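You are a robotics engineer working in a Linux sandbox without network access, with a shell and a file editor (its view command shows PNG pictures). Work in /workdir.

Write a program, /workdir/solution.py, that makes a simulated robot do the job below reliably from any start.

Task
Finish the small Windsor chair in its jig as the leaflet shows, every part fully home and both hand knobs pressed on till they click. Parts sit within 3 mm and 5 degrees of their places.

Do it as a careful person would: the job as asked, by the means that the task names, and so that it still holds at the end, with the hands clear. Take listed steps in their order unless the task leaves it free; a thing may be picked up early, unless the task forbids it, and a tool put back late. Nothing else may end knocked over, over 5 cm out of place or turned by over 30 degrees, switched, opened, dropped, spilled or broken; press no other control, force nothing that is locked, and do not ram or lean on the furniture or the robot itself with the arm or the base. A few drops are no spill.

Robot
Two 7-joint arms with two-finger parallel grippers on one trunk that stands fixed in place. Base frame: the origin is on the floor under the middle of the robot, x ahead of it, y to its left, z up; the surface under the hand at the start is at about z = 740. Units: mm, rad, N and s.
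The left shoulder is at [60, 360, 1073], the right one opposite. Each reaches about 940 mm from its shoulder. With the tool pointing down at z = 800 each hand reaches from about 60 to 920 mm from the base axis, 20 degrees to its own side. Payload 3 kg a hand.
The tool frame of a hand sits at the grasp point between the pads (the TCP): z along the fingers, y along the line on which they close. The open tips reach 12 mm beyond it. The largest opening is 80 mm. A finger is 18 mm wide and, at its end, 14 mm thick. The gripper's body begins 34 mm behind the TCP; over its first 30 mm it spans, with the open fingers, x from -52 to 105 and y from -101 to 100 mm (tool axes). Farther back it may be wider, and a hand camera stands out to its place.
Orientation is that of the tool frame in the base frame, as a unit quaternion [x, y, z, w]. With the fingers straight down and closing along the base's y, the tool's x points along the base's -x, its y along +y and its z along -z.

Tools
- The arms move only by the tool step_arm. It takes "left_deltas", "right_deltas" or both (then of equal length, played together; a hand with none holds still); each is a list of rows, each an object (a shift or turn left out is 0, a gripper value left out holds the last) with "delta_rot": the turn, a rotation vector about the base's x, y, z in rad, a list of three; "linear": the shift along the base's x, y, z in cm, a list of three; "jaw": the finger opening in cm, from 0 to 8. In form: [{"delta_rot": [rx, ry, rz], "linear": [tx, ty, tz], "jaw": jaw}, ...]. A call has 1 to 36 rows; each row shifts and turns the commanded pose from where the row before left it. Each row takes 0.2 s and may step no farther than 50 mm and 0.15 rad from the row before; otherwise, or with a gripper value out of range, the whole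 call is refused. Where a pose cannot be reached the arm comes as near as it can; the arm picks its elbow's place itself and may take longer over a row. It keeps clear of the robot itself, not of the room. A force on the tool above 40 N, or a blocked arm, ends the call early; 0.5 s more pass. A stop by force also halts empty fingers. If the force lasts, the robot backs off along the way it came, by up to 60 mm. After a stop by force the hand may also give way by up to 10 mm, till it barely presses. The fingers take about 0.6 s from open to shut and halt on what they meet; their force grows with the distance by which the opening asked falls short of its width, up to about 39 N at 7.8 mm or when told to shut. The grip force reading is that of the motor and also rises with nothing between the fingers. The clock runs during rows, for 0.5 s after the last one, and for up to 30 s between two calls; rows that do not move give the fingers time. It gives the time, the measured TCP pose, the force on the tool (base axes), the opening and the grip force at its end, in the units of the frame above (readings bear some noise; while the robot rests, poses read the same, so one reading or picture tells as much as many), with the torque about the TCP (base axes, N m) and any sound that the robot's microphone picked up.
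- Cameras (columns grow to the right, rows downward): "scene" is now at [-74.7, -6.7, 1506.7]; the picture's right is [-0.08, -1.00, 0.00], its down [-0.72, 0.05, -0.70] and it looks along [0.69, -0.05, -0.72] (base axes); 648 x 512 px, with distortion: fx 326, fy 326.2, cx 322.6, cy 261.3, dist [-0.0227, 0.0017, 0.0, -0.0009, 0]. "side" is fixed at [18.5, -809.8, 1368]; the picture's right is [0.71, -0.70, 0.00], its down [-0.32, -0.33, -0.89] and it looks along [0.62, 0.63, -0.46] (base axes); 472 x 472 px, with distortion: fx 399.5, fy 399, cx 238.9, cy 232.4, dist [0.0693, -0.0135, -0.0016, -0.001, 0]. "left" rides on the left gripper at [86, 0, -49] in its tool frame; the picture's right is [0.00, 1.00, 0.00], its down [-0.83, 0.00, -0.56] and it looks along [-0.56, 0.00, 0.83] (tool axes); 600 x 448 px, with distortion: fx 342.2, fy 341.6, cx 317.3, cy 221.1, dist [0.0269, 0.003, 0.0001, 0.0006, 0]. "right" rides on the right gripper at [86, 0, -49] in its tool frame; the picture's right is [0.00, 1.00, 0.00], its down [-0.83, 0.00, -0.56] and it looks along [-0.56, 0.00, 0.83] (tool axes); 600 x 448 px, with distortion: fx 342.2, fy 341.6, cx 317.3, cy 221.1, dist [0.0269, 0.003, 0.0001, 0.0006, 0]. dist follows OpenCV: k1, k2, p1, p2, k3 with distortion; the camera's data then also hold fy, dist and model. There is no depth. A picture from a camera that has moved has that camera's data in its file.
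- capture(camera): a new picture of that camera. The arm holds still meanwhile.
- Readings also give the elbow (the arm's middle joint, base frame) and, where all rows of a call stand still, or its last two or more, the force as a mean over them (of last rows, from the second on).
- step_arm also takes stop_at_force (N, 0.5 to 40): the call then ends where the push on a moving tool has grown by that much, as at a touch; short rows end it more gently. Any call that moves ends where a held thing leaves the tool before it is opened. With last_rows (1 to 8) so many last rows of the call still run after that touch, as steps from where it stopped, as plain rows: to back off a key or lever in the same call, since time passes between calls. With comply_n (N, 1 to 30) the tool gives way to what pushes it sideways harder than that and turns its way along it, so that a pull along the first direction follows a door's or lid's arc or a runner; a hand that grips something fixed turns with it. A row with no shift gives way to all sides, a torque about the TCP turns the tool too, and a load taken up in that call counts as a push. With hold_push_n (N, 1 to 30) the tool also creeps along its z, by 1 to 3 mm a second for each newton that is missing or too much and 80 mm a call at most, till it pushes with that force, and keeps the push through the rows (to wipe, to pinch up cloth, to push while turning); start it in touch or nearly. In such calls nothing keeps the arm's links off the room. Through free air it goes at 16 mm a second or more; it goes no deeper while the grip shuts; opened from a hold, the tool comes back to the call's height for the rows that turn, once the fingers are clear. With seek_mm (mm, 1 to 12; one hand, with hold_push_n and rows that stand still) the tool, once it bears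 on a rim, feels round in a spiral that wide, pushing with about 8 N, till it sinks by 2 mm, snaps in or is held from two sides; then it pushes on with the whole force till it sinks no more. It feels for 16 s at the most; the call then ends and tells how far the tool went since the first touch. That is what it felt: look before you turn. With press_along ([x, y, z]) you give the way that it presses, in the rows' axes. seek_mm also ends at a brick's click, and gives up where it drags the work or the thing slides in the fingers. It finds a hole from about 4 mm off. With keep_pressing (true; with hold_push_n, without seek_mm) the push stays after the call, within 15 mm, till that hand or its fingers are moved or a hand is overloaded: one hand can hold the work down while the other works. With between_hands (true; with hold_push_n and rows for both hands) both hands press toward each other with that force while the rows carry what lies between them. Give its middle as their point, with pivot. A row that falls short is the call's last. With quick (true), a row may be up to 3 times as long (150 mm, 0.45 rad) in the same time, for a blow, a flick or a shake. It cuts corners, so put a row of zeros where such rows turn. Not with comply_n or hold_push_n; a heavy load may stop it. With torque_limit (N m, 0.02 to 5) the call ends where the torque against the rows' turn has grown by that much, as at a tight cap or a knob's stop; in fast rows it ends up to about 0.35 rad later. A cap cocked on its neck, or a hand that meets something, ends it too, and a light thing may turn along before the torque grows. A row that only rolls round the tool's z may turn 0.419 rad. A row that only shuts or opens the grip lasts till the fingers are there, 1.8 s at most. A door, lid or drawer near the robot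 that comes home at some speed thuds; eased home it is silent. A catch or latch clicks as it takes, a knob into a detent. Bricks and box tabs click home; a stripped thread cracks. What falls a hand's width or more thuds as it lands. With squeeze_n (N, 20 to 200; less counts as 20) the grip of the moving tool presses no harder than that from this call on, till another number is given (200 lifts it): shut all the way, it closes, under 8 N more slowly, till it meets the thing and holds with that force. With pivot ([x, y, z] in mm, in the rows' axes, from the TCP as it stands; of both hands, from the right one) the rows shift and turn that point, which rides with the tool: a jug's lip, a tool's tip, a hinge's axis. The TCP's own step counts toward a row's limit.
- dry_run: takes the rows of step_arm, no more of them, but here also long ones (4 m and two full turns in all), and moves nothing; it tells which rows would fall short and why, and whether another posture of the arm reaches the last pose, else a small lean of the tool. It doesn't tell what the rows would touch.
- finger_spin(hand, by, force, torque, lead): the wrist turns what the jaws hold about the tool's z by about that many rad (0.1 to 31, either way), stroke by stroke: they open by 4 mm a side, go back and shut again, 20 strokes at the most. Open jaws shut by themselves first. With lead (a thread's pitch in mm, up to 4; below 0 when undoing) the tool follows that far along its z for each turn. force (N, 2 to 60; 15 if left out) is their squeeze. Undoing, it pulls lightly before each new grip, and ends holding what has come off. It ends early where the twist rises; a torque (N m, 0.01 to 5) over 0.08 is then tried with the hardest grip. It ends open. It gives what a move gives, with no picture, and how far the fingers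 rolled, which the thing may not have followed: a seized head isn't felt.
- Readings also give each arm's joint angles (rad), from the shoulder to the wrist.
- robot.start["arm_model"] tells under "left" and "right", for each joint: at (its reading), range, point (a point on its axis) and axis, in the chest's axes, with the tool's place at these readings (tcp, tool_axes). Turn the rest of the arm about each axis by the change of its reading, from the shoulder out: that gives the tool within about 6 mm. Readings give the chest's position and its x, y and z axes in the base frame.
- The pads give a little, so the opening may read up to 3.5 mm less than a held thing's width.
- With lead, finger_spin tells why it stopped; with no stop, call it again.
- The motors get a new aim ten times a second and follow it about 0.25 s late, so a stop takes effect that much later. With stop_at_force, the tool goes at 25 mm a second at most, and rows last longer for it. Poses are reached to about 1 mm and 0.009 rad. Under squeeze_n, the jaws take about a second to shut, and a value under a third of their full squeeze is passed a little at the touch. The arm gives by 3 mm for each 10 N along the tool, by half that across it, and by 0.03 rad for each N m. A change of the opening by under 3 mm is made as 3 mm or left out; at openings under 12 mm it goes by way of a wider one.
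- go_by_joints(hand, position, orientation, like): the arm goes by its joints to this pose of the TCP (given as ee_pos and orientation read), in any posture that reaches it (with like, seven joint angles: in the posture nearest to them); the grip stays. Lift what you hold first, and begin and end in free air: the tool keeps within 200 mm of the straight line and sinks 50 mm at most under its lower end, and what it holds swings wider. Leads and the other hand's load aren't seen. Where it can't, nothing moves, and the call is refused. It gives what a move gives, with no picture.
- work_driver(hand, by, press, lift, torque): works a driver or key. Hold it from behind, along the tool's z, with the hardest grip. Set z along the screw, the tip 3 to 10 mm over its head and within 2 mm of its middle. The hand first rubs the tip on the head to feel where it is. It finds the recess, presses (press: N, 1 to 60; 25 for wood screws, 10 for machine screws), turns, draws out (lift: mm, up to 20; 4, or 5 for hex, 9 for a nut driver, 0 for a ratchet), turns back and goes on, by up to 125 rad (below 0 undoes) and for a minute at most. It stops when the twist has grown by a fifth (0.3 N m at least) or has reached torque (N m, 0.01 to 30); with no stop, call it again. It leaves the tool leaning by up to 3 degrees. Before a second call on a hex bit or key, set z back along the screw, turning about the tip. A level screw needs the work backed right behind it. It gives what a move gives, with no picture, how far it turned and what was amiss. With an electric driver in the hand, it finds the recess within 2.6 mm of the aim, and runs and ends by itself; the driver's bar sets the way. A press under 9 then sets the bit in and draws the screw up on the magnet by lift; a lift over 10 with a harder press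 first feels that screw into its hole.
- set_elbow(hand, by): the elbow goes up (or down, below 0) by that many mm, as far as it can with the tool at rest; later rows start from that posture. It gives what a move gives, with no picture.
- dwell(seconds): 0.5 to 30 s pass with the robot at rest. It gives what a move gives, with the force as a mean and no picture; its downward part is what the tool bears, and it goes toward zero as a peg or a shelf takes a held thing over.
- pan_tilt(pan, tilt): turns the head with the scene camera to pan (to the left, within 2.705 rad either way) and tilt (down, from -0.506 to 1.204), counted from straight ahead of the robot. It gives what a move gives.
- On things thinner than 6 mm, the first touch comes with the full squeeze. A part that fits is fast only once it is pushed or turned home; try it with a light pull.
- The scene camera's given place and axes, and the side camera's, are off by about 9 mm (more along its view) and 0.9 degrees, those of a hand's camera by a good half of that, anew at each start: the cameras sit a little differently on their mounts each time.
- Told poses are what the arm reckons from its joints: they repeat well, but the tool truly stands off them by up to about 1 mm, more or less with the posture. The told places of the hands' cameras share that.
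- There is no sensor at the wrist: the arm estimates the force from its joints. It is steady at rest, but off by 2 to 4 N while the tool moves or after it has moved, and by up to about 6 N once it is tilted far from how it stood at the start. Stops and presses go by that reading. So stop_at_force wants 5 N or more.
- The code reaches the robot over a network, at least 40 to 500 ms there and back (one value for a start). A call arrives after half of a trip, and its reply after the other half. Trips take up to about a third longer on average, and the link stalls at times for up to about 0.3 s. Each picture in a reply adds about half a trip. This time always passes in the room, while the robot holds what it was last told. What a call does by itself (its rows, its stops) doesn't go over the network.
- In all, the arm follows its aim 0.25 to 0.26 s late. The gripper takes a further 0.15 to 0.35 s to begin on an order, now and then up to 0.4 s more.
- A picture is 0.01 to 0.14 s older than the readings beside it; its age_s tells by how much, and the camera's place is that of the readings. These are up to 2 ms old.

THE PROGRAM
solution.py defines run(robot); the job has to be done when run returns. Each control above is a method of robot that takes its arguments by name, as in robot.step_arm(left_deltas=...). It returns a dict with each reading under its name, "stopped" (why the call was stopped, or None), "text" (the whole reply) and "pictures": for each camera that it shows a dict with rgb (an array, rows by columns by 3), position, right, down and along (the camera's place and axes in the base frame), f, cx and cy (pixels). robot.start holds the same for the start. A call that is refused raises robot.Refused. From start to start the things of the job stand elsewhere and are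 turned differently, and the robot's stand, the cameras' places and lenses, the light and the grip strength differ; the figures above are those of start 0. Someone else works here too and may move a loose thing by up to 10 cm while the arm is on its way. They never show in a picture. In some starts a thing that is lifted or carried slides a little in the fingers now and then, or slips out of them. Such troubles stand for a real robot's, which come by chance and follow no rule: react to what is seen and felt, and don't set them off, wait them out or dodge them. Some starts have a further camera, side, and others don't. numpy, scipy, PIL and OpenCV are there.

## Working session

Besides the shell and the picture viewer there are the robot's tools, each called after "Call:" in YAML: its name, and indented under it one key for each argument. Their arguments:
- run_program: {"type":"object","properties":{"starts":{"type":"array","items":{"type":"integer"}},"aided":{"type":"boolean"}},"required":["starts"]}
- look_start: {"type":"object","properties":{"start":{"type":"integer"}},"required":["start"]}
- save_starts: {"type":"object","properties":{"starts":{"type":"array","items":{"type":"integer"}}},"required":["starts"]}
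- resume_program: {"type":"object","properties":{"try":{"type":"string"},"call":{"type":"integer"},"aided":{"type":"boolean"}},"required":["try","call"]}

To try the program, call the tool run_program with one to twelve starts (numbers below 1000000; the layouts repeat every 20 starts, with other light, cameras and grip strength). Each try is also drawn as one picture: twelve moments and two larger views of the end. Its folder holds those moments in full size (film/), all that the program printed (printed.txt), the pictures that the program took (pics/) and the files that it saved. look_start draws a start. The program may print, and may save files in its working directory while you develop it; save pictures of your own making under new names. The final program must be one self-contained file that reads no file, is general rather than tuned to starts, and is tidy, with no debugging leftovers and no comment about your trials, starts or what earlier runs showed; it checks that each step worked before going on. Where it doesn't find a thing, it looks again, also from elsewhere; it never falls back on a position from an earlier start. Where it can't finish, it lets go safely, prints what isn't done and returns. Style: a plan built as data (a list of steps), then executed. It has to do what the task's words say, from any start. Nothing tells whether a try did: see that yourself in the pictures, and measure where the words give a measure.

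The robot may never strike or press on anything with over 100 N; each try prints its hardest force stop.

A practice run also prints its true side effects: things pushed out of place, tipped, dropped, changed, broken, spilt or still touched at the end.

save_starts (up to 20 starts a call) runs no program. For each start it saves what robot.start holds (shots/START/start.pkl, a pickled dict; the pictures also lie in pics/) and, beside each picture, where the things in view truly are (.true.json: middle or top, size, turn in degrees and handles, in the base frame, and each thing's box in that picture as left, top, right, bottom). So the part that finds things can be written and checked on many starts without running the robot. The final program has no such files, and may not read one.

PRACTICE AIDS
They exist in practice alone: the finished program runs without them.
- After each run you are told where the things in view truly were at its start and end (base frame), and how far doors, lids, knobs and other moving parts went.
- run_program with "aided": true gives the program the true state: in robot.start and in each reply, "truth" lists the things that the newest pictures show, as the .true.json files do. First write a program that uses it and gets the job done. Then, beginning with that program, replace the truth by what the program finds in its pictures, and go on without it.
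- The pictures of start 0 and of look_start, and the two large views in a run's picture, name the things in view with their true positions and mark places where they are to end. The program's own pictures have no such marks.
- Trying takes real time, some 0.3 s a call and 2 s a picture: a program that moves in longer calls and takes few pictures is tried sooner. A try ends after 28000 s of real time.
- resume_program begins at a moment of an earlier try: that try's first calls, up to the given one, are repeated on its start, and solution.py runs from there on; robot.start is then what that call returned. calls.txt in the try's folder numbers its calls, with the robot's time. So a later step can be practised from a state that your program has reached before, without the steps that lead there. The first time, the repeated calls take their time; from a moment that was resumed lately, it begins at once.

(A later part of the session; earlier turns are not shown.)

```bash
cd /workdir; cat src/h_job.py
```

```text
# ---------------------------------------------------------------- the job

TRIES = 9
FIRMEST = 28
MEETING = (500, 0, 1200)
DOWN = {"press_along": [0, 0, -1]}
# How far a part may have slid down between the fingers, in ranges that are tried one by one.
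SLIDES = [(0, -1, 1), range(2, 7), range(7, 12), range(12, 18), range(18, 26), range(-2, -8, -1)]


@dataclass
class Step:
    name: str
    kind: Kind
    home: Pose


def steps(kind, places, height):
    return [Step(kind.name + f" {k + 1} of {len(places)}" * (len(places) > 1), kind, Pose(place + height * Z))
            for k, place in enumerate(places)]


PLAN = (steps(WEDGE, LEG_ENDS, -12) + steps(LONG, LONG_HOLES, -18) + steps(SHORT, SHORT_HOLES, -18)
        + steps(POST, POST_HOLES, -18) + steps(RAIL, [0 * Z], 56) + steps(KNOB, POST_HOLES, 68)
        + steps(CREST, [0 * Z], 145))


def in_fingers(kind, tool, expected, views):
    """Where a held part is, given that it may have slid or tipped between the pads, and how well that shows."""
    frame = Pose(tool.p, about(Z, bearing(tool.R[:, 1]) - 90))
    inside = frame.inverse() * expected
    freedom = (2, 1.5, 1.5, 0.02, 0.02, 1e-5 if kind.spins is ROUND else 0.03)
    found = []
    for drops in SLIDES:
        guesses = [(0.002 * ahead ** 2 + 0.008 * abs(tip), frame * Pose((ahead, 0, -drop), about(Y, tip)) * inside)
                   for drop, ahead, tip in product(drops, either_way(1, 2, 3, 4), either_way(0.7, 1.5, 2.5, 4, 6, 8))]
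        found.append(fit(kind.shape.plain, likeliest(kind.shape, guesses, views), views, freedom, 4, frame))
    return max(found, key=lambda f: f[1] - min(0.04, 0.01 * abs(f[0].p[2] - expected.p[2])))


class Joiner(Workshop):
    """Takes the parts one by one and sets them in."""

    backdrop = grasp = None

    # ------------------------------------------------------------ taking a part

    def planner(self, parts):
        return Planner({(hand, thing): Room(hand, self.standing(thing)) for hand in self.hands for thing in parts})

    def best_grasp(self, parts, home):
        """The best grasp on one of the parts: straight to the chair, or first to a handier spot on the bench."""
        planner, first = self.planner(parts), parts[0]
        cost, grasp = planner.move(first.pose, False) if first.upturned else planner.move(home, True)
        if cost > AWKWARD and not (first.holder or first.upturned):
            cost, grasp = min((cost, grasp), self.planner([first]).relay(self.free_spots(first), home), key=lambda f: f[0])
        if grasp: grasp.cost = cost  #D
        return grasp

    def plan(self, step):
        """The grasp for a step. A fallen part comes first; if it can't go to this place, it waits for a later one."""
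        loose = self.loose(step.kind)
        for parts in [[thing] for thing in loose if thing.fallen] + [[thing for thing in loose if not thing.fallen]]:
            if parts and (grasp := self.best_grasp(parts, step.home)):
                return grasp
        raise Hopeless(f"neither hand can take the {step.kind.name} to its place")

    def choose(self, step):
        """Picks the part and the grasp for a step, once that part has been seen from close by."""
        for thing in self.loose(step.kind):
            if thing.lost:
                self.refind(thing)
            if thing.fallen and not thing.measured:
                self.measure(self.nearest_hand(thing), thing)
        while True:
            grasp = self.plan(step)
            self.make_way(grasp.hand)
            if grasp.thing.measured:
                return grasp
            self.measure(grasp.hand, grasp.thing)

    def measure(self, hand, thing):
        self.inspect(hand, [t for t in self.things if t.holder is thing.holder] if thing.holder else [thing])
        if not thing.measured:
            raise Lost(thing)

    def still_there(self, grasp):
        """Looks at the part under the fingers; gives how far it stands from where it was measured."""
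        view, thing = self.look(grasp.hand), grasp.thing
        seen, share = fit(thing.shape, thing.pose, self.bare([view], thing), (3, 3, 1, 0.003, 0.003, 0.01), 8)
        point = thing.pose.local(grasp.start(grasp.hold.tool.p))
        off = seen(point) - thing.pose(point)
        note("before grip", share, off, view.tag)  #D
        return off if share > 0.45 and np.linalg.norm(np.cross(off, unit(seen(point) - view.pose.p))) < 4.5 else None

    def come_down(self, grasp, tool):
        """Brings the open fingers down round the part and shuts them; tells what went wrong, if anything."""
        hand, thing, hold = grasp.hand, grasp.thing, grasp.hold
        over = tool.p + (grasp.start(thing.shape.points)[:, 2].max() - tool.p[2] + 18) * Z
        hand.shift(over - hand.pose.p)
        hand.settle(over, within=0.6)
        if hand.shift(tool.p - hand.pose.p, 5, stop_at_force=8)["stopped"] and hand.pose.p[2] > tool.p[2] + 3:
            return "can't be got between the fingers"
        if not thing.holder and self.still_there(grasp) is None:
            return MOVED
        hand.grip(0)
        st(hand, "gripped")  #D
        if not hold.fits(hand.opening):
            hand.grip(hold.span + 14)
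            return "wasn't gripped"

    def take(self, grasp):
        hand, thing, hold = grasp.hand, grasp.thing, grasp.hold
        above = (grasp.start * hold.tool).shifted(rise(thing.kind, grasp.start, hold) * Z)
        self.travel(hand, above, jaw=hold.span + 14)
        self.backdrop = self.look(self.other(hand)) if self.post_watcher(grasp) else None
        off = self.still_there(grasp)
        if off is None:
            raise Lost(thing)
        across = hand.pose.R[:, 1]
        grasp.start, thing.pose = (pose.shifted(across * (off @ across)) for pose in (grasp.start, thing.pose))
        tool = grasp.start * hold.tool
        self.clear_way(hand, tool)
        if mishap := self.come_down(grasp, tool):
            hand.shift((above.p[2] - hand.pose.p[2]) * Z, 20)
            raise Lost(thing, mishap) if thing.holder or mishap == MOVED else Fallen(thing, mishap)
        pose = hand.pose.inverse() * grasp.start
        hand.load = Load(thing, pose.shifted(-Y * pose(hold.tool.p)[1]), hand.opening)
        hand.clicked = False
        hand.shift(40 * Z, 10)
        st(hand, "lifted")  #D

    def clear_way(self, hand, goal):
        """Makes sure that the arm can go straight to a goal close by."""
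        if not hand.reaches(goal):
            self.park(self.other(hand), insist=False)
            if not hand.reaches(goal):
                hand.barred.append(goal)
                raise Blocked(f"the {hand.side} hand can't reach down there")

    # ------------------------------------------------------------ watching it

    def post_watcher(self, grasp):
        """Puts the other hand where it sees the part, over its place, from the side; tells whether it got there."""
        hand, watcher, kind = grasp.hand, self.other(grasp.hand), grasp.thing.kind
        hover = grasp.goal.shifted((kind.stroke + kind.hover) * Z)
        tool = grasp.goal * grasp.hold.tool
        working = [shape for pose in (tool.shifted(height * Z) for height in np.linspace(0, kind.stroke + 70, 3))
                   for shape in [(hand_shape(45), pose)] + hand.posture_at(pose).balls]
        points = hover(kind.shape.points)
        targets = [points.mean(0) + share * np.ptp(points[:, 2]) * Z for share in (-0.45, -0.2, 0.1)]
        sight = Room(watcher, self.standing(grasp.thing) + [(hand_shape(round(grasp.hold.width)), hover * grasp.hold.tool)])
        facing = bearing(points.mean(0) - watcher.shoulder) - 45 * watcher.sign
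        azimuth = min((hand.azimuth(tool) + aside for aside in (90, -90)), key=lambda a: abs(wrap(a - facing)))
        try:
            self.visit(watcher, (targets, azimuth, 22, 290, 0), sight, working, insist=False)
        except Blocked:
            return False
        return True

    def watcher_posted(self, hand):
        return self.backdrop and self.other(hand).pose.near(self.backdrop.hand, 1)

    def anchor(self, view, hidden_by):
        """Sets a view's camera right by the leg ends, where it shows them."""
        seat, share = fit(DISCS, Pose(), [view.behind(hidden_by, 4).behind([(t.shape, t.pose) for t in self.things if t.home])],
                          (1, 1, 0.01, 1e-5, 1e-5, 1e-5), 3, Pose(0 * Z, view.pose.R))
        note("  anchor", share, seat.p, view.tag)  #D
        if share > 0.6 and np.linalg.norm(seat.p) < 2.5:
            view.pose = seat.inverse() * view.pose

    def watch(self, hand, thing):
        """Pictures of a thing on or over the chair from both hands, and of what has changed for the watching one."""
        views = [self.look(h) for h in (hand, self.other(hand))]
        for view in views:
            self.anchor(view, [(thing.shape, hand.pose * hand.load.pose if hand.load else thing.pose)])
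        views = self.bare(views, thing)
        return views + [views[1].less(self.backdrop)] if self.watcher_posted(hand) else views

    def line_up(self, hand, hover):
        """Measures how the held part sits in the fingers and brings it exactly over its place."""
        thing = hand.load.thing
        for _ in range(4):
            views, expected = self.watch(hand, thing), hand.pose * hand.load.pose
            pose, share = in_fingers(thing.kind, hand.pose, expected, views)
            case("hand", thing, hand, expected, views, self.backdrop, pose)  #D
            note("in hand", share, ps(pose), "moved", expected.to(pose) * (1, 1, 1, 57, 57, 57), [round(support(thing.shape, pose, [v]), 2) for v in views])  #D
            if share < 0.45:
                raise Trouble(f"the {thing.kind.name} can't be made out in the fingers")
            hand.load.pose = hand.pose.inverse() * pose
            if thing.kind.spins is ROUND:
                hover = Pose(hover.p, swing(pose.R[:, 2], Z) @ pose.R)
            off = pose.to(hover)
            if np.linalg.norm(off[3:]) > 0.008:
                hand.go(hover * hand.load.pose.inverse(), pace=15)
            hand.settle(hover.p, hand.load.pose.p)
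            if np.linalg.norm(off[:2]) < 3 and abs(off[2]) < 5 and np.linalg.norm(off[3:]) < 0.04:
                return

    # ------------------------------------------------------------ setting it in

    def press_in(self, hand, goal, feel):
        """Lowers the held part into its place and pushes it home; tells whether it went in."""
        kind = hand.load.thing.kind

        def proud():
            return (hand.pose * hand.load.pose).p[2] - goal.p[2]

        def push(force, **options):
            rows = 6 if options else min(36, 6 + int(max(0, proud()) / 2.5))
            hand.play([{}] * rows, hold_push_n=force, **DOWN, **options)
            note("pushed", force, options, proud(), hand.force, hand.opening)  #D

        way = proud() + 2
        self.clear_way(hand, hand.pose.shifted(-way * Z))
        hand.shift(-way * Z, way / 25, stop_at_force=8)
        note("lowered", proud(), hand.force)  #D
        if proud() > kind.entered:
            push(10)
        if proud() > kind.entered and feel:
            push(kind.push, seek_mm=4)
        if proud() > kind.entered and not hand.clicked:
            return False
        push(kind.push)
        if proud() > 2.5 and not hand.clicked:
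            push(FIRMEST)
        return True

    def let_go(self, grasp, pose):
        hand, thing = grasp.hand, grasp.thing
        hand.load, thing.pose = None, pose
        hand.grip(grasp.hold.width + 9)
        hand.shift(rise(thing.kind, pose, grasp.hold) * Z, 20)

    def put(self, grasp):
        hand, kind = grasp.hand, grasp.thing.kind
        hover = grasp.goal.shifted((kind.stroke + kind.hover) * Z)
        self.travel(hand, hover * hand.load.pose.inverse())
        for attempt, aside in enumerate([0] + either_way(1.2, 2.4)):
            if not self.watcher_posted(hand):
                self.post_watcher(grasp)
            self.line_up(hand, hover.shifted(aside * heading(hand.azimuth(hand.pose))))
            if self.press_in(hand, grasp.goal, attempt > 0 and kind in (LONG, SHORT, POST)):
                return
            hand.shift((hover.p[2] - (hand.pose * hand.load.pose).p[2]) * Z, 10)
        raise Trouble(f"the {kind.name} won't go in")

    def press_with_tips(self, grasp):
        """Presses a knob down with the shut fingers."""
        hand = grasp.hand
        above, tip = hand.pose.p, np.array([9 * np.clip(-4 * hand.pose.R[2, 0], -1, 1), 0, 12])
        hand.grip(0)
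        hand.settle(grasp.goal.p + 26 * Z, tip)
        hand.shift(-10 * Z, 1.5, stop_at_force=8)
        for force in (18, FIRMEST):
            if not hand.clicked:
                hand.play([{}] * 8, hold_push_n=force, **DOWN)
                note("poked", force, hand.pose(tip), hand.force)  #D
        hand.shift(above - hand.pose.p, 20)
        hand.grip(grasp.hold.width + 10)

    def press_in_grip(self, grasp, proud):
        """Grips a part that stands proud again and pushes it on."""
        hand = grasp.hand
        tool = (grasp.goal * grasp.hold.tool).shifted(proud * Z)
        hand.shift((tool.p[2] - hand.pose.p[2]) * Z, 5, stop_at_force=8)
        hand.grip(0)
        hand.load = Load(grasp.thing, grasp.hold.tool.inverse(), hand.opening)
        hand.play([{}] * 24, hold_push_n=FIRMEST, **DOWN)
        self.let_go(grasp, grasp.goal)

    def see_home(self, grasp):
        """Checks in pictures that the part is home, and that a knob has clicked; presses it on if not."""
        hand, thing, kind = grasp.hand, grasp.thing, grasp.thing.kind
        for _ in range(4):
            views = self.watch(hand, thing)
            guess = likeliest(kind.shape, [(0.02 * (h > 1), grasp.goal.shifted((x, y, h))) for h, x, y
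                                           in product(range(kind.stroke), either_way(1), either_way(1))], views)
            pose, share = fit(kind.shape.plain, guess, views, (1.5, 1.5, 1.5, 0.01, 0.01, 0.01), 4)
            proud = pose.p[2] - grasp.goal.p[2]
            case("set", thing, hand, grasp.goal, views, self.backdrop, pose)  #D
            note("set", share, ps(pose), "off", pose.p - grasp.goal.p, [round(support(thing.shape, pose, [v]), 2) for v in views])  #D
            if share < 0.4:
                raise Fallen(thing, "isn't in its place")
            if hand.clicked if kind is KNOB else proud < 2:
                thing.home = True
                return
            if kind is KNOB:
                self.press_with_tips(grasp)
            else:
                self.press_in_grip(grasp, proud)
        raise Trouble(f"the {kind.name} won't go fully home")

    def set_in(self, grasp):
        """Puts the held part in its place and sees it home; one that slips right over its place may be in it, too."""
        thing = grasp.thing
        try:
            self.put(grasp)
        except Fallen:
            if np.linalg.norm((thing.pose.p - grasp.goal.p)[:2]) > 6:
                raise
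            note("dropped over its place")  #D
        thing.holder, thing.lost = None, False
        self.let_go(grasp, grasp.goal)
        self.see_home(grasp)

    # ------------------------------------------------------------ setting it aside

    def ease_level(self, hand, level_tool, lever):
        """Lays a rail flat that has swung down in the fingers, pivoting it on its low end."""
        sag = min(1, (hand.pose.p[2] - level_tool.p[2]) / np.linalg.norm(lever))
        way = lever * (1 - np.sqrt(1 - sag ** 2))
        note("ease", sag, lever, way)  #D
        hand.shift(15 * Z)
        hand.shift(way, 20)
        hand.shift(-20 * Z, 5, stop_at_force=8)
        for step in (-way / 36, 0 * way):
            hand.play([hand.row(np.r_[step, 0, 0, 0])] * 36, hold_push_n=8, **DOWN)
            st(hand, "eased")  #D

    def put_down(self, grasp, goal):
        """Sets the held part down by touch, on the bench or in its holder."""
        hand, thing = grasp.hand, grasp.thing
        tool, ahead = goal * hand.load.pose.inverse(), heading(hand.azimuth(goal * grasp.hold.tool))
        lever = ahead * max((goal(thing.shape.points) - tool.p) @ ahead, key=abs) * (thing.kind in (RAIL, CREST))
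        height = 40 + np.linalg.norm(lever)
        self.travel(hand, tool.shifted(height * Z))
        hand.settle(tool.p + height * Z)
        hand.shift(-(height + 2) * Z, 5, stop_at_force=8)
        short = hand.pose.p[2] - tool.p[2]
        note("put down", short, hand.force)  #D
        if thing.holder and short > 6:
            hand.play([{}] * 6, hold_push_n=8, seek_mm=4, **DOWN)
        elif lever.any() and short > 12:
            self.ease_level(hand, tool, lever)
            thing.lost = thing.fallen = True
        self.let_go(grasp, goal)
        thing.measured = False

    def pass_over(self, grasp):
        """Passes an upturned part to the other hand, which thus has it the right way up; gives that hand's grasp."""
        giver, taker, thing = grasp.hand, self.other(grasp.hand), grasp.thing
        self.travel(giver, giver.base * Pose(MEETING, hand_axes(-90 * giver.sign, 85)))
        pose = giver.pose * giver.load.pose * Pose(30 * Z, about(X, 180))
        planner, spots = self.planner([thing]), self.free_spots(thing)[:150]
        options = [(cost + hold.cost + effort(taker, [tool]) + 6 * max(0, tool.R[2, 2]) + 3 * tool.R[2, 0], (hold, spot))
                   for hold in thing.kind.holds for tool in [pose * hold.tool] for cost, spot in spots
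                   if np.linalg.norm(tool.p - giver.pose.p) > 33]
        option = cheapest(options, lambda option: planner.placing(taker, thing, *option)[0])[1]
        if option is None:
            raise Blocked(f"the {taker.side} hand can't take the {thing.kind.name} over")
        hold, spot = option
        tool = pose * hold.tool
        note("pass", hold.tool.p, tool.p, tool.R, ps(spot))  #D
        self.travel(taker, tool * Pose(-60 * Z), jaw=hold.width + 20, insist=False)
        taker.shift(tool.p - taker.pose.p, 5, stop_at_force=8)
        taker.grip(0)
        st(taker, "taken over")  #D
        if not hold.fits(taker.opening):
            taker.release(hold.width + 20)
            raise Trouble(f"the {taker.side} hand didn't get hold of the {thing.kind.name}")
        taker.load, thing.upturned = Load(thing, taker.pose.inverse() * pose, taker.opening), False
        self.grasp = Grasp(taker, thing, hold, spot, spot, False)
        giver.release(hold.width + 20)
        self.make_way(taker)
        return self.grasp

    # ------------------------------------------------------------ the steps

    def attempt(self, step):
        """Brings a part home, or at least to where it is better taken; tells whether it is home."""
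        grasp = self.grasp = self.choose(step)
        tool = grasp.hold.tool  #D
        note("==", step.name, grasp.hand.side, "cost", grasp.cost, "tilt", round(angle_between(tool.R[:, 2], -Z)), tool.p, "az",  #D
             round(grasp.hand.azimuth(grasp.start * tool)), round(grasp.hand.azimuth(grasp.goal * tool)), "" if grasp.final else "RELAY " + ps(grasp.goal))  #D
        self.take(grasp)
        if grasp.final:
            self.set_in(grasp)
        else:
            if grasp.thing.upturned:
                grasp = self.pass_over(grasp)
            self.put_down(grasp, grasp.goal)
        return grasp.final

    def put_back(self):
        """Returns what a hand still holds to where it came from."""
        if self.grasp and self.grasp.hand.load:
            self.put_down(self.grasp, self.grasp.start)

    def do(self, step):
        """Carries out one step, beginning it anew when something goes wrong."""
        for hand in self.hands:
            hand.barred.clear()
        for _ in range(TRIES):
            try:
                self.put_back()
                if self.attempt(step):
                    return
            except Trouble as trouble:
                print(f"{step.name}: {trouble}")
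                note("RETRY", step.name, trouble)  #D
                save_state(self, "retry")  #D
        raise Hopeless(f"{step.name} failed {TRIES} times")

    def let_down(self):
        """Lowers what is still held till it rests on something, and lets go."""
        for hand in self.hands:
            if hand.load:
                hand.shift((BENCH - hand.pose.p[2]) * Z, 5, stop_at_force=8)
                hand.release(hand.load.width + 14)

    def withdraw(self):
        """Puts down what is still held and takes both hands clear."""
        parking = [partial(self.park, hand) for hand in sorted(self.hands, key=lambda hand: hand is not self.worker)]
        for action in [self.put_back, self.let_down] + parking:
            try:
                action()
            except Trouble as trouble:
                print(f"While withdrawing: {trouble}")
```

```bash
cd /workdir; cat src/b_kit.py; cat src/z_dbg.py; cat final.py; cat res.sh; cat xr.py
```

```text
# ---------------------------------------------------------------- the kit
# The seat's frame lies in its top, midway between the legs; x points to the back of the chair.

BOW_CENTRE, BOW_RADIUS = np.array([16.0, 0, 0]), 88.0
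BENCH = -135.0
LEG_ENDS = np.array([[42, -36, 0], [42, 36, 0], [-42, -52, 0], [-42, 52, 0]], float)
FEET = np.array([[97, -76, -125], [97, 76, -125], [-72, -95, -125], [-72, 95, -125]], float)
LONG_HOLES = BOW_CENTRE + BOW_RADIUS * heading(np.array([-40.0, -20, 0, 20, 40]))
SHORT_HOLES = BOW_CENTRE + BOW_RADIUS * heading(np.array([-63.0, 63, -86, 86]))
POST_HOLES = np.array([[-20, -88, 0], [-20, 88, 0]], float)

PALE, CHERRY, WALNUT, LEG_END = (1.3, 0, -1), (1.5, -0.5, -1), (1, -0.7, -0.6), (0.3, -1, 0)
WHITE, DARK = (1, 1, 1), (-1, -0.5, 0)


@dataclass(eq=False)
class Shape:
    """Solids in the thing's own frame, and the mix of red, green and blue that is stronger on it than around it."""
    solids: list
    tint: tuple = PALE
    spacing: float = 6.0

    @cached_property
    def points(self):
        return np.concatenate([s.cloud(self.spacing) for s in self.solids])

    @property
    def length(self):
        return self.points[:, 2].max()

    @cached_property
    def plain(self):
        """The same shape, to be seen against any background."""
        return replace(self, tint=None)

    def stencil(self, ring, height):
        """One level outline of each solid, for a thing that stands at this height."""
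        return [(s.rings[ring] + height * Z, self.tint) for s in self.solids]

    @cached_property
    def lying(self):
        """The pose in which a slender thing rests on its side."""
        poses = [Pose(R=about(Y, tilt)) for tilt in np.arange(85, 95, 0.25)]
        poses = [pose.shifted(-np.array([self.length / 2, 0, pose(self.points)[:, 2].min()])) for pose in poses]
        return min(poses, key=lambda pose: pose(self.points)[:, 2].mean())

    def side_stencil(self, height):
        """The outline of such a thing when it lies at this height."""
        rings = self.solids[0].rings
        flank = rings[np.arange(len(rings)), rings[..., 1].argmax(1)]
        outline = self.lying(np.vstack([flank * (1, -1, 1), flank[::-1]]))
        return [(outline * (1, 1, 0) + (height + outline[:, 2].mean()) * Z, self.tint)]


def seat_outline():
    half = list(BOW_CENTRE + 105 * heading(np.arange(0.0, 81, 10)))
    half += [(-53, 111, 0), (-69, 106, 0), (-79, 91, 0), (-84, 45, 0)]
    half = np.array(half, float)
    return np.vstack([half, half[:0:-1] * (1, -1, 1)])


SEAT = Shape([Solid([seat_outline() * s + h * Z for h, s in [(-24, 0), (-24, 1), (0, 1), (0, 0)]])])
DISCS = Shape([lathe([(-0.01, 9.5), (0, 9.5)], at, 48) for at in LEG_ENDS], LEG_END)
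JIG = Shape([box((-97, 125), (-122, 122), (BENCH, BENCH + 10))]
            + [rod(foot, end + 0.2 * (foot - end), 12) for foot, end in zip(FEET, LEG_ENDS)], spacing=10)
RACK = Shape([box((-75, 75), (-109, 109), (0, 18))], WALNUT, 9)
BLOCK = Shape([box((-17.5, 17.5), (-85, 85), (0, 16))])
REST = Shape([box((-6, 6), (-105, 105), (0, 5)), box((6, 134), (-6, 6), (0, 5)), box((84, 134), (-6, 6), (5, 11.5))]
             + [box((-6, 6), y, (5, 11.5)) for y in ((-105, -68), (68, 105))], WALNUT)
LEAFLET = Shape([Solid([box((x, 150), (-225, 225), (h, h)).rings[k]
                        for k, x, h in [(0, 0, 0), (1, 0, 0), (2, 90, 275), (3, 90, 275)]])], WHITE, 16)
OTHER_KIT = Shape([box((-80, 80), (-62, 62), (0, 20)), box((-62, 62), (-42, 42), (20, 190))], WALNUT, 12)
UNEXPLORED = Shape([box((-200, 190), (-500, 450), (50, 60)), box((190, 300), (-500, 300), (125, 135))], spacing=20)


@dataclass(eq=False)
class Hold:
    """A way to grip a part: the tool's pose in the part's frame, the width there, and how much worse it is than the best."""
    tool: Pose
    width: float
    cost: float
    skew: float = 0.0       # by how many degrees the shutting fingers first turn a part that lies askew between them

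    @property
    def span(self):
        """How much room the part needs between the open fingers."""
        return 18 * np.tan(np.radians(abs(self.skew))) + self.width / np.cos(np.radians(self.skew))

    def squared(self, pose, share=1.0):
        """The pose of a part once the fingers have turned it, by that share of the skew."""
        pivot = level(*pose(self.tool.p))
        return pivot * level(0, 0, 0, share * self.skew) * pivot.inverse() * pose

    def fits(self, opening):
        return 0.5 * self.width < opening < self.width + 2.5


def holds(point, width, tilts, azimuths=(0,), cost=0.0):
    return [Hold(Pose(point, hand_axes(a, t)), width, cost + (t / 45) ** 2) for a in azimuths for t in tilts]


def bow_holds(angle, height, width, tilts, cost):
    point = BOW_CENTRE + BOW_RADIUS * heading(float(angle)) + height * Z
    return holds(point, width, tilts, (angle - 90, angle + 90), cost)


def side_hold(shape, along, azimuth, tilt, cost, skew=0):
    """A hold on a part that lies on its side, with the finger tips just down to the bench."""
    axes = hand_axes(azimuth, tilt)
    tool = Pose((shape.lying(along * Z)[0], 0, np.abs(axes[2]) @ (9, 0, 12) + 0.3), axes)
    width = 2 * shape.points[np.abs(shape.points[:, 2] - along) < 8, 1].max()
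    return Hold(shape.lying.inverse() * tool, width, cost, skew)


@dataclass(eq=False)
class Kind:
    """A kind of part and how to handle it."""
    name: str
    shape: Shape
    holds: list
    spins: tuple            # turns about its z that leave it the same
    stroke: int             # how far it travels from first meeting the chair till it is home
    push: float             # the force that takes it there
    tints: tuple            # how it stands out from the bench, and from pale wood
    hover: float = 26.0     # how high over the chair it is lined up
    stands: bool = False    # whether it can rest upright on the bench
    side: float = None      # where along its z it is gripped, if it can rest on its side

    def __post_init__(self):
        self.guises = [replace(self.shape, tint=tint) for tint in self.tints]
        if self.side:
            self.holds += [side_hold(self.shape, self.side, 0, tilt, cost) for tilt, cost in [(-45, 3), (-35, 3.5)]]

    @cached_property
    def rescues(self):
        """Holds for getting a part that lies on its side out into the open."""
        length = self.shape.length
        return [side_hold(self.shape, along, azimuth, tilt, 1 + (tilt / 45) ** 2 + (skew / 25) ** 2 + abs(along - length / 2) / 80, skew)
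                for along in np.linspace(10, length - 8, 1 + round(length / 30)) for azimuth in (0, 180)
                for tilt in (-45, -25, -12, 0, 12, 25) for skew in (either_way(15, 30, 45, 60) if tilt > -30 else [0])]

    @property
    def entered(self):
        """A part that stands less proud than this is surely in its hole."""
        return self.stroke - 6


ROUND, LEANS, BOTH_WAYS = tuple(range(0, 360, 10)), (-15, 0, 10, 20, 30, 40, 50, 60), (-30, -15, 0, 15, 30)
SPINDLE_BODY = [(0, 3.1), (1.2, 3.95), (18, 3.95), (38, 6.1), (52, 5.9), (74, 5.2), (74, 3.55)]
POST_BODY = [(0, 4), (1.2, 4.9), (20, 4.9), (20, 6), (22.5, 7.9), (26.5, 6.4), (33, 9), (42.5, 9.1), (59, 6),
             (66, 8.7), (74, 8.7), (74, 4.4), (92, 4.4), (95, 2.6)]

WEDGE = Kind("wedge", Shape([slab([(0, 0.9, 7), (29, 2.5, 7)])], DARK),
             holds(29 * Z, 14, (0,)) + holds(30 * Z, 14, (-20, -10, 10, 20), cost=0.3) + holds(31 * Z, 14, (-30, 30), cost=0.6),
             (0, 180), 12, 15, (WALNUT, DARK), hover=14, side=26)
LONG = Kind("long spindle", Shape([lathe(SPINDLE_BODY + [(172, 3.55), (178, 1.2)])]),
            holds(158 * Z, 7.2, LEANS), ROUND, 18, 15, (PALE, WHITE), side=158)
SHORT = Kind("short spindle", Shape([lathe(SPINDLE_BODY + [(80, 3.5), (85.5, 1.2)])]),
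             holds(62 * Z, 12, LEANS), ROUND, 18, 15, (PALE, WHITE), side=62)
POST = Kind("arm post", Shape([lathe(POST_BODY)], CHERRY), holds(68 * Z, 17.2, LEANS), ROUND, 18, 15, (CHERRY, DARK), side=71)
RAIL = Kind("arm rail", Shape([bow(90, 46, [(0, 9.5), (1, 10.5), (11, 10.5), (12, 9.5)])]),
            [hold for height, cost in [(7, 0), (11, 0.3), (14.5, 0.8)] for side in (-1, 1)
             for hold in holds((0, 88 * side, height), 21, BOTH_WAYS, (0, 180), cost + 0.2)
             + bow_holds(75 * side, height, 21, BOTH_WAYS, cost)]
            + [hold for height in (7, 13.5) for angle in either_way(25, 50)
               for hold in bow_holds(angle, height, 21, (0,), 0.5 + abs(angle) / 100)],
            (0,), 103, 15, (PALE, WHITE), stands=True)
KNOB = Kind("hand knob", Shape([lathe([(0, 9.1), (2, 10.5), (10.8, 10.5), (12.5, 9.55), (15, 8), (16.9, 4)])], WALNUT),
            holds(14 * Z, 21, (0,)) + holds(15.5 * Z, 21, (-15, 15), cost=1) + holds((-3, 0, 16), 21, (21, 26), cost=1.5)
            + holds((-4, 0, 17), 21, (30,), cost=2.5),
            ROUND, 9, 18, (WALNUT, DARK), hover=16, stands=True, side=16.5)
CREST = Kind("crest rail", Shape([bow(53.8, 0, [(0, 8), (1, 9), (28.5, 9), (30, 7.5)])]),
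             [hold for angle in either_way(12, 24, 36)
              for hold in bow_holds(angle, 18, 18, BOTH_WAYS, (angle / 15) ** 2)],
             (0,), 15, 18, (PALE, WHITE), stands=True)

IN_RACK = ([(LONG, level(55, y, 6)) for y in (-90, -45, 0, 45, 90)]
           + [(SHORT, level(0, y, 6)) for y in (-67.5, -22.5, 22.5, 67.5)]
           + [(POST, level(-55, y, 6)) for y in (-45, 45)])
IN_BLOCK = [(WEDGE, level(0, y, 5)) for y in (-60, -20, 20, 60)]


import pickle, time, os
np.set_printoptions(suppress=True, linewidth=200, precision=2)
DBG = dict(calls=0, t=0.0, pics=0, log=None, quiet=False)
def ps(p): return '%s yaw %.1f lean %s' % (np.round(p.p, 1), p.yaw, np.round(np.degrees(p.R[:2, 2]), 1))
def note(*a):
    line = '[%d %.0fs cpu%.0f] ' % (DBG['calls'], DBG['t'], time.process_time()) + ' '.join(('%.2f' % x) if isinstance(x, float) else str(x) for x in a)
    if DBG['log'] == 'print': print(line); return
    with open('log.txt', 'a') as f: f.write(line.replace('np.float64', '') + '\n')
def counted(h, control, r):
    DBG['calls'] += 1; DBG['t'] = r.get('t', DBG['t'])
    if control == 'capture': return
    if control in ('dry_run', 'set_elbow'): return
    extra = [l for l in r['text'].split('\n') if l.strip() and not l.startswith(('t:', 'left_', 'right_', 'chest', 'head', 'left joints', 'right joints', 'truth'))]
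    if extra or r.get('stopped'): note('  !', h.side, control, h.pose.p, 'F', h.force, 'open', h.opening, str(extra).replace('the force on the tool changed by as much as was asked; the commanded pose now lies on the row\'s line, as far along as the tool got','FORCE')[:330])
def short(h, path, r):
    if 'fall short' not in r['text']: return
    import re
    k = int(re.search(r'row (\d+)', r['text']).group(1)); o = DBG['shop'].other(h)
    room = Room(h, [(o.shape, o.pose)] + o.posture.balls)
    note('  dry', h.side, r['text'][r['text'].index('('):][:70], 'of', len(path) - 1, 'gap', round(room.gap(path[k], h.opening)), round(room.gap(path[k - 1], h.opening)), 'strain', float(h.strain(path[k])), path[k].p, h.reading('joint angles'))
def st(h, tag=''): note(tag, h.side, h.pose.p, 'F', h.force, 'T', h.reading('wrist_torque'), 'open', h.opening)
def pk(p): return (p.p, p.R)
def keep(v, h, tag=''):
    d = dict(v.__dict__, rgb=cv2.imencode('.png', v.rgb.astype(np.uint8))[1], pose=pk(v.pose), told=pk(v.told), depth=cv2.imencode('.png', np.minimum(v.depth, 65000).astype(np.uint16))[1], hand=pk(h.pose), opening=h.opening, side=h.side)
    v.tag = 'p%03d' % DBG['calls']
    pickle.dump(d, open(v.tag + '.pkl', 'wb')); return v
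def case(what, thing, hand, expected, views, backdrop, pose):
    pickle.dump(dict(what=what, kind=sname(thing), tool=pk(hand.pose), expected=pk(expected), pose=pk(pose), backdrop=backdrop.tag if len(views) > 2 else None,
                     views=[(v.tag, pk(v.pose), cv2.imencode('.png', np.minimum(v.depth, 65000).astype(np.uint16))[1]) for v in views[:2]]), open('case%03d.pkl' % DBG['calls'], 'wb'))
def truth(h, name):
    return [(np.round(h.base(t['centre']), 1).tolist(), t['yaw'], t['tilt']) for t in h.readings.get('truth', []) if name in t['name']]
SHAPES = dict(SEAT=SEAT, JIG=JIG, RACK=RACK, BLOCK=BLOCK, REST=REST, LEAFLET=LEAFLET, OTHER_KIT=OTHER_KIT, UNEXPLORED=UNEXPLORED)
KINDS = dict(WEDGE=WEDGE, LONG=LONG, SHORT=SHORT, POST=POST, RAIL=RAIL, KNOB=KNOB, CREST=CREST)
SHAPES.update({k: v.shape for k, v in KINDS.items()})
def sname(t): return [k for k, v in SHAPES.items() if v.solids is t.shape.solids][0]
def save_state(shop, tag=None):
    s = dict(calls=DBG['calls'], tag=tag, readings={k: v for k, v in shop.hands[0].readings.items() if k not in ('pictures', 'arm_model')}, hands=[(pk(h.base), pk(h.mount)) for h in shop.hands],
             things=[(sname(t), pk(t.pose), shop.things.index(t.holder) if t.holder in shop.things else None, t.home) for t in shop.things], measured=[t.measured for t in shop.things], flags=[(t.lost, t.fallen, t.upturned) for t in shop.things], top=shop.top and shop.top.points[np.unique(shop.top.convex_hull)], worker=[getattr(shop, 'worker', None) is h for h in shop.hands])
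    pickle.dump(s, open('state%03d.pkl' % DBG['calls'], 'wb')); note('STATE', tag)
def load_state(shop, f):
    s = pickle.load(open(f, 'rb')); DBG['calls'] = s['calls']
    rd = shop.hands[0].readings; rd.setdefault('arm_model', pickle.load(open('/workdir/shots/0/start.pkl', 'rb'))['arm_model'])
    for k, v in s['readings'].items(): rd.setdefault(k, v)
    for h, (b, m) in zip(shop.hands, s['hands']): h.base, h.mount = Pose(*b), Pose(*m)
    shop.things = [Thing(SHAPES[n], Pose(*p), KINDS.get(n), None, home) for n, p, _, home in s['things']]
    for t, (_, _, k, _) in zip(shop.things, s['things']): t.holder = None if k is None else shop.things[k]
    for t in shop.things:
        if t.holder: t.slot = min([sl for k, sl in IN_RACK + IN_BLOCK if k is t.kind], key=lambda sl: np.linalg.norm((t.holder.pose * sl).p - t.pose.p))
    for t, m in zip(shop.things, s.get('measured', [])): t.measured = m
    for t, m in zip(shop.things, s.get('flags', [])): t.lost, t.fallen, t.upturned = m
    shop.top = Delaunay(s['top']) if s.get('top') is not None else Delaunay(np.concatenate([p(sh.points)[::5, :2] for sh, p in shop.standing()]))
    import glob
    d = os.path.dirname(f); z = [g for g in sorted(glob.glob(d + '/state*.pkl')) if pickle.load(open(g, 'rb'))['tag'] == 0]
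    if z and getattr(shop, 'want_earlier', True):
        s0 = pickle.load(open(z[0], 'rb')); P = [g for g in sorted(glob.glob(d + '/p???.pkl')) if int(g[-7:-4]) <= s0['calls']]
        shop.earlier = [lv(g).behind([(SHAPES[n], Pose(*p)) for n, p, _, _ in s0['things']]) for g in P[9:13] + P[22:]]
    for h, w in zip(shop.hands, s.get('worker', [0, 1])):
        if w: shop.worker = h
    return s
def lv(f):
    d=pickle.load(open(f,'rb')); v=View.__new__(View); v.__dict__.update(d); v.rgb=(cv2.imdecode(v.rgb,-1) if v.rgb.ndim<3 else v.rgb).astype(np.float32); v.pose=Pose(*d['pose']); v.told=Pose(*d['told'])
    if 'hidden' in d: v.depth=np.where(d['hidden']>0,50,FAR).astype(np.float32)
    else: v.depth=cv2.imdecode(v.depth,-1).astype(np.float32); v.hand=Pose(*v.hand)
    return v
import glob,re
out=[]
for l in (''.join(open(f).read() for f in sorted(glob.glob('/workdir/src/[a-y]_*.py')))+open('/workdir/final_run.py').read()).split('\n'):
    if l.endswith('#D'): continue
    if '#R ' in l: l=l[l.index('#R ')+3:]
    out.append(l.rstrip())
s='\n'.join(out); open('/workdir/solution.py','w').write(s); compile(s,'solution.py','exec')
print(len(out),'lines; longest',max(map(len,out)))
import ast,collections
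T=ast.parse(s); use=collections.Counter(re.findall(r'[A-Za-z_]\w*',s))
print('once:',[n for n in {getattr(n,'name',None) or getattr(n,'id',None) for n in ast.walk(T) if isinstance(n,(ast.FunctionDef,ast.ClassDef,ast.alias)) or isinstance(n,ast.Name) and isinstance(n.ctx,ast.Store)} if use[n]==1])
print('dbg:',[w for w in ('note','st','ps','keep','case','counted','short','DBG','pickle','save_state') if re.search(r'\b'+w+r'\(',s)])
#!/bin/bash
# res.sh <run dir> <steps done> : builds a solution that resumes from that state; prints the call number
n=$(grep "STATE $2\$" runs/$1/log.txt | tail -1 | sed 's/\[\([0-9]*\) .*/\1/')
f=$(printf "/workdir/runs/$1/state%03d.pkl" $n)
cat > /tmp/xr.py <<F
import traceback
def run(robot):
    shop=DBG['shop']=Joiner(robot); load_state(shop,'$f')
    try:
        for k,step in list(enumerate(PLAN))[$2:${3:-99}]:
            shop.do(step); save_state(shop,k+1)
    except Exception as e:
        print('TROUBLE',step.name,e); note('TROUBLE',traceback.format_exc()[-600:])
F
./mk.sh /tmp/xr.py; echo call $n
import traceback
def run(robot):
    shop=DBG['shop']=Joiner(robot); load_state(shop,'/workdir/runs/022_start130/state688.pkl')
    t=shop.loose(CREST)[0]; t.lost=t.fallen=True; t.measured=False; t.pose=Pose(t.pose.p-(70,0,0))
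    try:
        shop.do(PLAN[-1]); shop.withdraw(); print('DONE')
    except Exception as e:
        print('TROUBLE',e); note('TROUBLE',traceback.format_exc()[-900:]); save_state(shop,99)
```

```bash
cd /workdir; for s in 225 227; do echo == $s; grep -n "hand knob 2" runs/026_start$s/log.txt | head -5; n=$(grep -n "hand knob 2" runs/026_start$s/log.txt | head -1 | cut -d: -f1); sed -n "$((n-3)),$((n+22))p" runs/026_start$s/log.txt | cut -c1-330; done
```

```text
== 225
427:[988 1786s cpu514] == hand knob 2 of 2 right cost 2.98 tilt 21 [-3.  0. 16.] az 20 10 
445:[1014 1816s cpu520] RETRY hand knob 2 of 2 there is no clear way for the right hand
450:[1025 1835s cpu523] == hand knob 2 of 2 right cost 3.07 tilt 21 [-3.  0. 16.] az 17 60 
461:[1044 1864s cpu526] RETRY hand knob 2 of 2 the hand knob slipped out of the fingers
557:[1173 2047s cpu579] RETRY hand knob 2 of 2 the right hand didn't arrive
[985 1783s cpu512]   elbow right -51.04 [ 0.66 -0.38 -0.42  2.76  2.7  -0.41 -2.71] [148.84  49.92  58.42]
[986 1784s cpu512]   elbow right -50.75 [ 0.66 -0.38 -0.42  2.76  2.7  -0.41 -2.71] [148.74  49.91  58.42]
[988 1786s cpu513] inspect hand knob 0.77 [ -82.3 -175.8 -135. ] yaw 0.3 lean [ 0. -0.] [-0.58  0.29 -0.  ] ['p971', 'p988']
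[988 1786s cpu514] == hand knob 2 of 2 right cost 2.98 tilt 21 [-3.  0. 16.] az 20 10 
[994 1796s cpu514] before grip 0.73 [ 0.9  -0.02 -0.68] p994
[998 1800s cpu514] before grip 0.65 [ 1.32  0.65 -0.97] p998
[999 1802s cpu514] gripped right [ -84.8  -177.07 -118.78] F [-1.7 -0.6  0.9] T [-0.08 -0.12 -0.07] open 20.20
[1000 1804s cpu514] lifted right [ -84.91 -177.47  -78.78] F [-2.7 -1.7 -0.6] T [-0.14 -0.38 -0.08] open 20.20
[1001 1804s cpu517]   dry right (row 10: joint 5, 6 at its end (1 is at the shoulder); short by 29.0 m of 10 gap 100 100 strain 0.02 [-22.76  87.51 109.22] [ 0.29  0.18 -0.08  2.71  2.6   0.13 -2.74]
[1002 1804s cpu517]   dry right (row 12: joint 5, 6 at its end (1 is at the shoulder); short by 40.0 m of 12 gap 100 100 strain 0.02 [-22.76  87.51 109.22] [ 0.29  0.18 -0.08  2.71  2.6   0.13 -2.74]
[1003 1804s cpu517]   dry right (row 12: joint 5, 6 at its end (1 is at the shoulder); short by 9.0 mm of 13 gap 100 100 strain 0.51 [-49.42  59.12 108.36] [ 0.29  0.18 -0.08  2.71  2.6   0.13 -2.74]
[1004 1804s cpu517]   dry right (row 10: joint 5, 6 at its end (1 is at the shoulder); short by 39.0 m of 13 gap 100 100 strain 0.74 [-40.52  11.81 131.22] [ 0.29  0.18 -0.08  2.71  2.6   0.13 -2.74]
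[1005 1804s cpu517]   dry right (row 9: joint 5, 6 at its end (1 is at the shoulder); short by 10.0 mm of 14 gap 100 100 strain 1.83 [-129.4   -26.05  131.22] [ 0.29  0.18 -0.08  2.71  2.6   0.13 -2.74]
[1008 1815s cpu517]   elbow left 53.25 [ 0.11 -0.53 -0.28  2.37 -0.14  1.28 -0.1 ] [-1.93 11.53 -0.25]
[1009 1816s cpu517]   elbow left 53.37 [ 0.11 -0.53 -0.28  2.37 -0.14  1.28 -0.1 ] [-1.93 11.53 -0.25]
[1010 1816s cpu520]   dry right (row 10: joint 5, 6 at its end (1 is at the shoulder); short by 29.0 m of 10 gap 100 100 strain 0.02 [-22.76  87.51 109.22] [ 0.29  0.18 -0.08  2.71  2.61  0.13 -2.74]
[1011 1816s cpu520]   dry right (row 12: joint 5, 6 at its end (1 is at the shoulder); short by 40.0 m of 12 gap 100 100 strain 0.02 [-22.76  87.51 109.22] [ 0.29  0.18 -0.08  2.71  2.61  0.13 -2.74]
[1012 1816s cpu520]   dry right (row 12: joint 5, 6 at its end (1 is at the shoulder); short by 9.0 mm of 13 gap 100 100 strain 0.50 [-49.43  59.16 108.34] [ 0.29  0.18 -0.08  2.71  2.61  0.13 -2.74]
[1013 1816s cpu520]   dry right (row 10: joint 5, 6 at its end (1 is at the shoulder); short by 39.0 m of 13 gap 100 100 strain 0.74 [-40.55  11.89 131.02] [ 0.29  0.18 -0.08  2.71  2.61  0.13 -2.74]
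[1014 1816s cpu520]   dry right (row 9: joint 5, 6 at its end (1 is at the shoulder); short by 10.0 mm of 14 gap 100 100 strain 1.83 [-129.44  -25.92  131.02] [ 0.29  0.18 -0.08  2.71  2.61  0.13 -2.74]
[1014 1816s cpu520]   barred right there is no clear way for the right hand [-22.76  87.51 109.22]
[1014 1816s cpu520] RETRY hand knob 2 of 2 there is no clear way for the right hand
[1014 1816s cpu520] STATE retry
[1017 1826s cpu520]   ! right step_arm [ -84.3  -177.47 -119.18] F [-2.4 -2.1  1.2] open 20.20 ["stopped in row 9 (right hand): FORCE"]
[1017 1826s cpu520] put down -0.40 [-2.4 -2.1  1.2]
[1025 1835s cpu522] inspect hand knob 0.74 [ -82.  -176.2 -135. ] yaw 17.3 lean [ 0. -0.] [ 0.2  -0.13 -0.  ] ['p1022', 'p1025']
== 227
827:[1088 1772s cpu369] RETRY hand knob 2 of 2 the right hand didn't arrive
889:[1143 1798s cpu371] RETRY hand knob 2 of 2 the right hand didn't arrive
951:[1198 1822s cpu374] RETRY hand knob 2 of 2 the right hand didn't arrive
1013:[1253 1847s cpu376] RETRY hand knob 2 of 2 the right hand didn't arrive
1075:[1308 1872s cpu379] RETRY hand knob 2 of 2 the right hand didn't arrive
[1087 1768s cpu369]   dry right (row 1: joint 6, 7 at its end (1 is at the shoulder); short by 37.0 mm of 7 gap 100 100 strain 1.87 [-204.52 -444.85   85.21] [ 1.57  0.6  -1.93  2.76 -1.85 -0.57  2.07]
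[1087 1768s cpu369]   no way to park right
[1088 1772s cpu369]   ! right step_arm [-204.52 -445.55   48.21] F [ 0.9  1.4 -1.2] open 79.90 ['right hand out of reach, approached as far as the arm can: row 1 (row 1: joint 6, 7 at its end (1 is at the shoulder); short by 40.0 mm and 0.0 rad)', 'stops so far: 2, the hardest at 40 N']
[1088 1772s cpu369] RETRY hand knob 2 of 2 the right hand didn't arrive
[1088 1772s cpu369] STATE retry
[1089 1772s cpu369]   dry right (row 1: joint 6, 7 at its end (1 is at the shoulder); short by 37.0 mm of 6 gap 100 100 strain 1.66 [-197.26 -454.51   86.09] [ 1.57  0.61 -1.94  2.75 -1.86 -0.58  2.08]
[1090 1772s cpu369]   dry right (row 1: joint 6, 7 at its end (1 is at the shoulder); short by 27.0 mm of 6 gap 100 100 strain 1.88 [-204.52 -445.55   78.21] [ 1.57  0.61 -1.94  2.75 -1.86 -0.58  2.08]
[1091 1772s cpu369]   dry right (row 1: joint 6, 7 at its end (1 is at the shoulder); short by 27.0 mm of 7 gap 100 100 strain 1.88 [-204.52 -445.55   78.21] [ 1.57  0.61 -1.94  2.75 -1.86 -0.58  2.08]
[1092 1772s cpu370]   dry right (row 1: joint 6, 7 at its end (1 is at the shoulder); short by 27.0 mm of 7 gap 100 100 strain 1.88 [-204.52 -445.55   78.21] [ 1.57  0.61 -1.94  2.75 -1.86 -0.58  2.08]
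[1093 1772s cpu370]   dry right (row 1: joint 6, 7 at its end (1 is at the shoulder); short by 37.0 mm of 7 gap 100 100 strain 1.86 [-204.52 -445.55   88.21] [ 1.57  0.61 -1.94  2.75 -1.86 -0.58  2.08]
[1094 1772s cpu370]   dry right (row 1: joint 6, 7 at its end (1 is at the shoulder); short by 37.0 mm of 6 gap 100 100 strain 1.66 [-197.26 -454.51   86.09] [ 1.57  0.61 -1.94  2.75 -1.86 -0.58  2.08]
[1095 1772s cpu370]   dry right (row 1: joint 6, 7 at its end (1 is at the shoulder); short by 27.0 mm of 6 gap 100 100 strain 1.88 [-204.52 -445.55   78.21] [ 1.57  0.61 -1.94  2.75 -1.86 -0.58  2.08]
[1096 1772s cpu370]   dry right (row 1: joint 6, 7 at its end (1 is at the shoulder); short by 27.0 mm of 7 gap 100 100 strain 1.88 [-204.52 -445.55   78.21] [ 1.57  0.61 -1.94  2.75 -1.86 -0.58  2.08]
[1097 1772s cpu370]   dry right (row 1: joint 6, 7 at its end (1 is at the shoulder); short by 27.0 mm of 7 gap 100 100 strain 1.88 [-204.52 -445.55   78.21] [ 1.57  0.61 -1.94  2.75 -1.86 -0.58  2.08]
[1098 1772s cpu370]   dry right (row 1: joint 6, 7 at its end (1 is at the shoulder); short by 37.0 mm of 7 gap 100 100 strain 1.86 [-204.52 -445.55   88.21] [ 1.57  0.61 -1.94  2.75 -1.86 -0.58  2.08]
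[1098 1772s cpu370]   no way to park right
[1099 1778s cpu370]   ! right step_arm [-204.62 -445.95   50.81] F [ 1.4  0.4 -2.4] open 79.90 ['right hand out of reach, approached as far as the arm can: row 1 (row 1: joint 6, 7 at its end (1 is at the shoulder); short by 39.0 mm and 0.0 rad)', 'stops so far: 2, the hardest at 40 N']
[1100 1778s cpu370]   dry right (row 1: joint 6, 7 at its end (1 is at the shoulder); short by 37.0 mm of 6 gap 100 100 strain 1.67 [-197.35 -454.84   88.26] [ 1.59  0.59 -1.97  2.76 -1.87 -0.58  2.08]
[1101 1778s cpu370]   dry right (row 1: joint 6, 7 at its end (1 is at the shoulder); short by 27.0 mm of 6 gap 100 100 strain 1.91 [-204.62 -445.95   80.81] [ 1.59  0.59 -1.97  2.76 -1.87 -0.58  2.08]
[1102 1778s cpu370]   dry right (row 1: joint 6, 7 at its end (1 is at the shoulder); short by 27.0 mm of 6 gap 100 100 strain 1.91 [-204.62 -445.95   80.81] [ 1.59  0.59 -1.97  2.76 -1.87 -0.58  2.08]
[1103 1778s cpu370]   dry right (row 1: joint 6, 7 at its end (1 is at the shoulder); short by 27.0 mm of 7 gap 100 100 strain 1.91 [-204.62 -445.95   80.81] [ 1.59  0.59 -1.97  2.76 -1.87 -0.58  2.08]
[1104 1778s cpu370]   dry right (row 1: joint 6, 7 at its end (1 is at the shoulder); short by 37.0 mm of 7 gap 100 100 strain 1.88 [-204.62 -445.95   90.81] [ 1.59  0.59 -1.97  2.76 -1.87 -0.58  2.08]
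[1105 1778s cpu370]   dry right (row 1: joint 6, 7 at its end (1 is at the shoulder); short by 37.0 mm of 6 gap 100 100 strain 1.67 [-197.35 -454.84   88.26] [ 1.59  0.59 -1.97  2.76 -1.87 -0.58  2.08]
[1106 1778s cpu370]   dry right (row 1: joint 6, 7 at its end (1 is at the shoulder); short by 27.0 mm of 6 gap 100 100 strain 1.91 [-204.62 -445.95   80.81] [ 1.59  0.59 -1.97  2.76 -1.87 -0.58  2.08]
[1107 1778s cpu370]   dry right (row 1: joint 6, 7 at its end (1 is at the shoulder); short by 27.0 mm of 6 gap 100 100 strain 1.91 [-204.62 -445.95   80.81] [ 1.59  0.59 -1.97  2.76 -1.87 -0.58  2.08]
[1108 1778s cpu370]   dry right (row 1: joint 6, 7 at its end (1 is at the shoulder); short by 27.0 mm of 7 gap 100 100 strain 1.91 [-204.62 -445.95   80.81] [ 1.59  0.59 -1.97  2.76 -1.87 -0.58  2.08]
```

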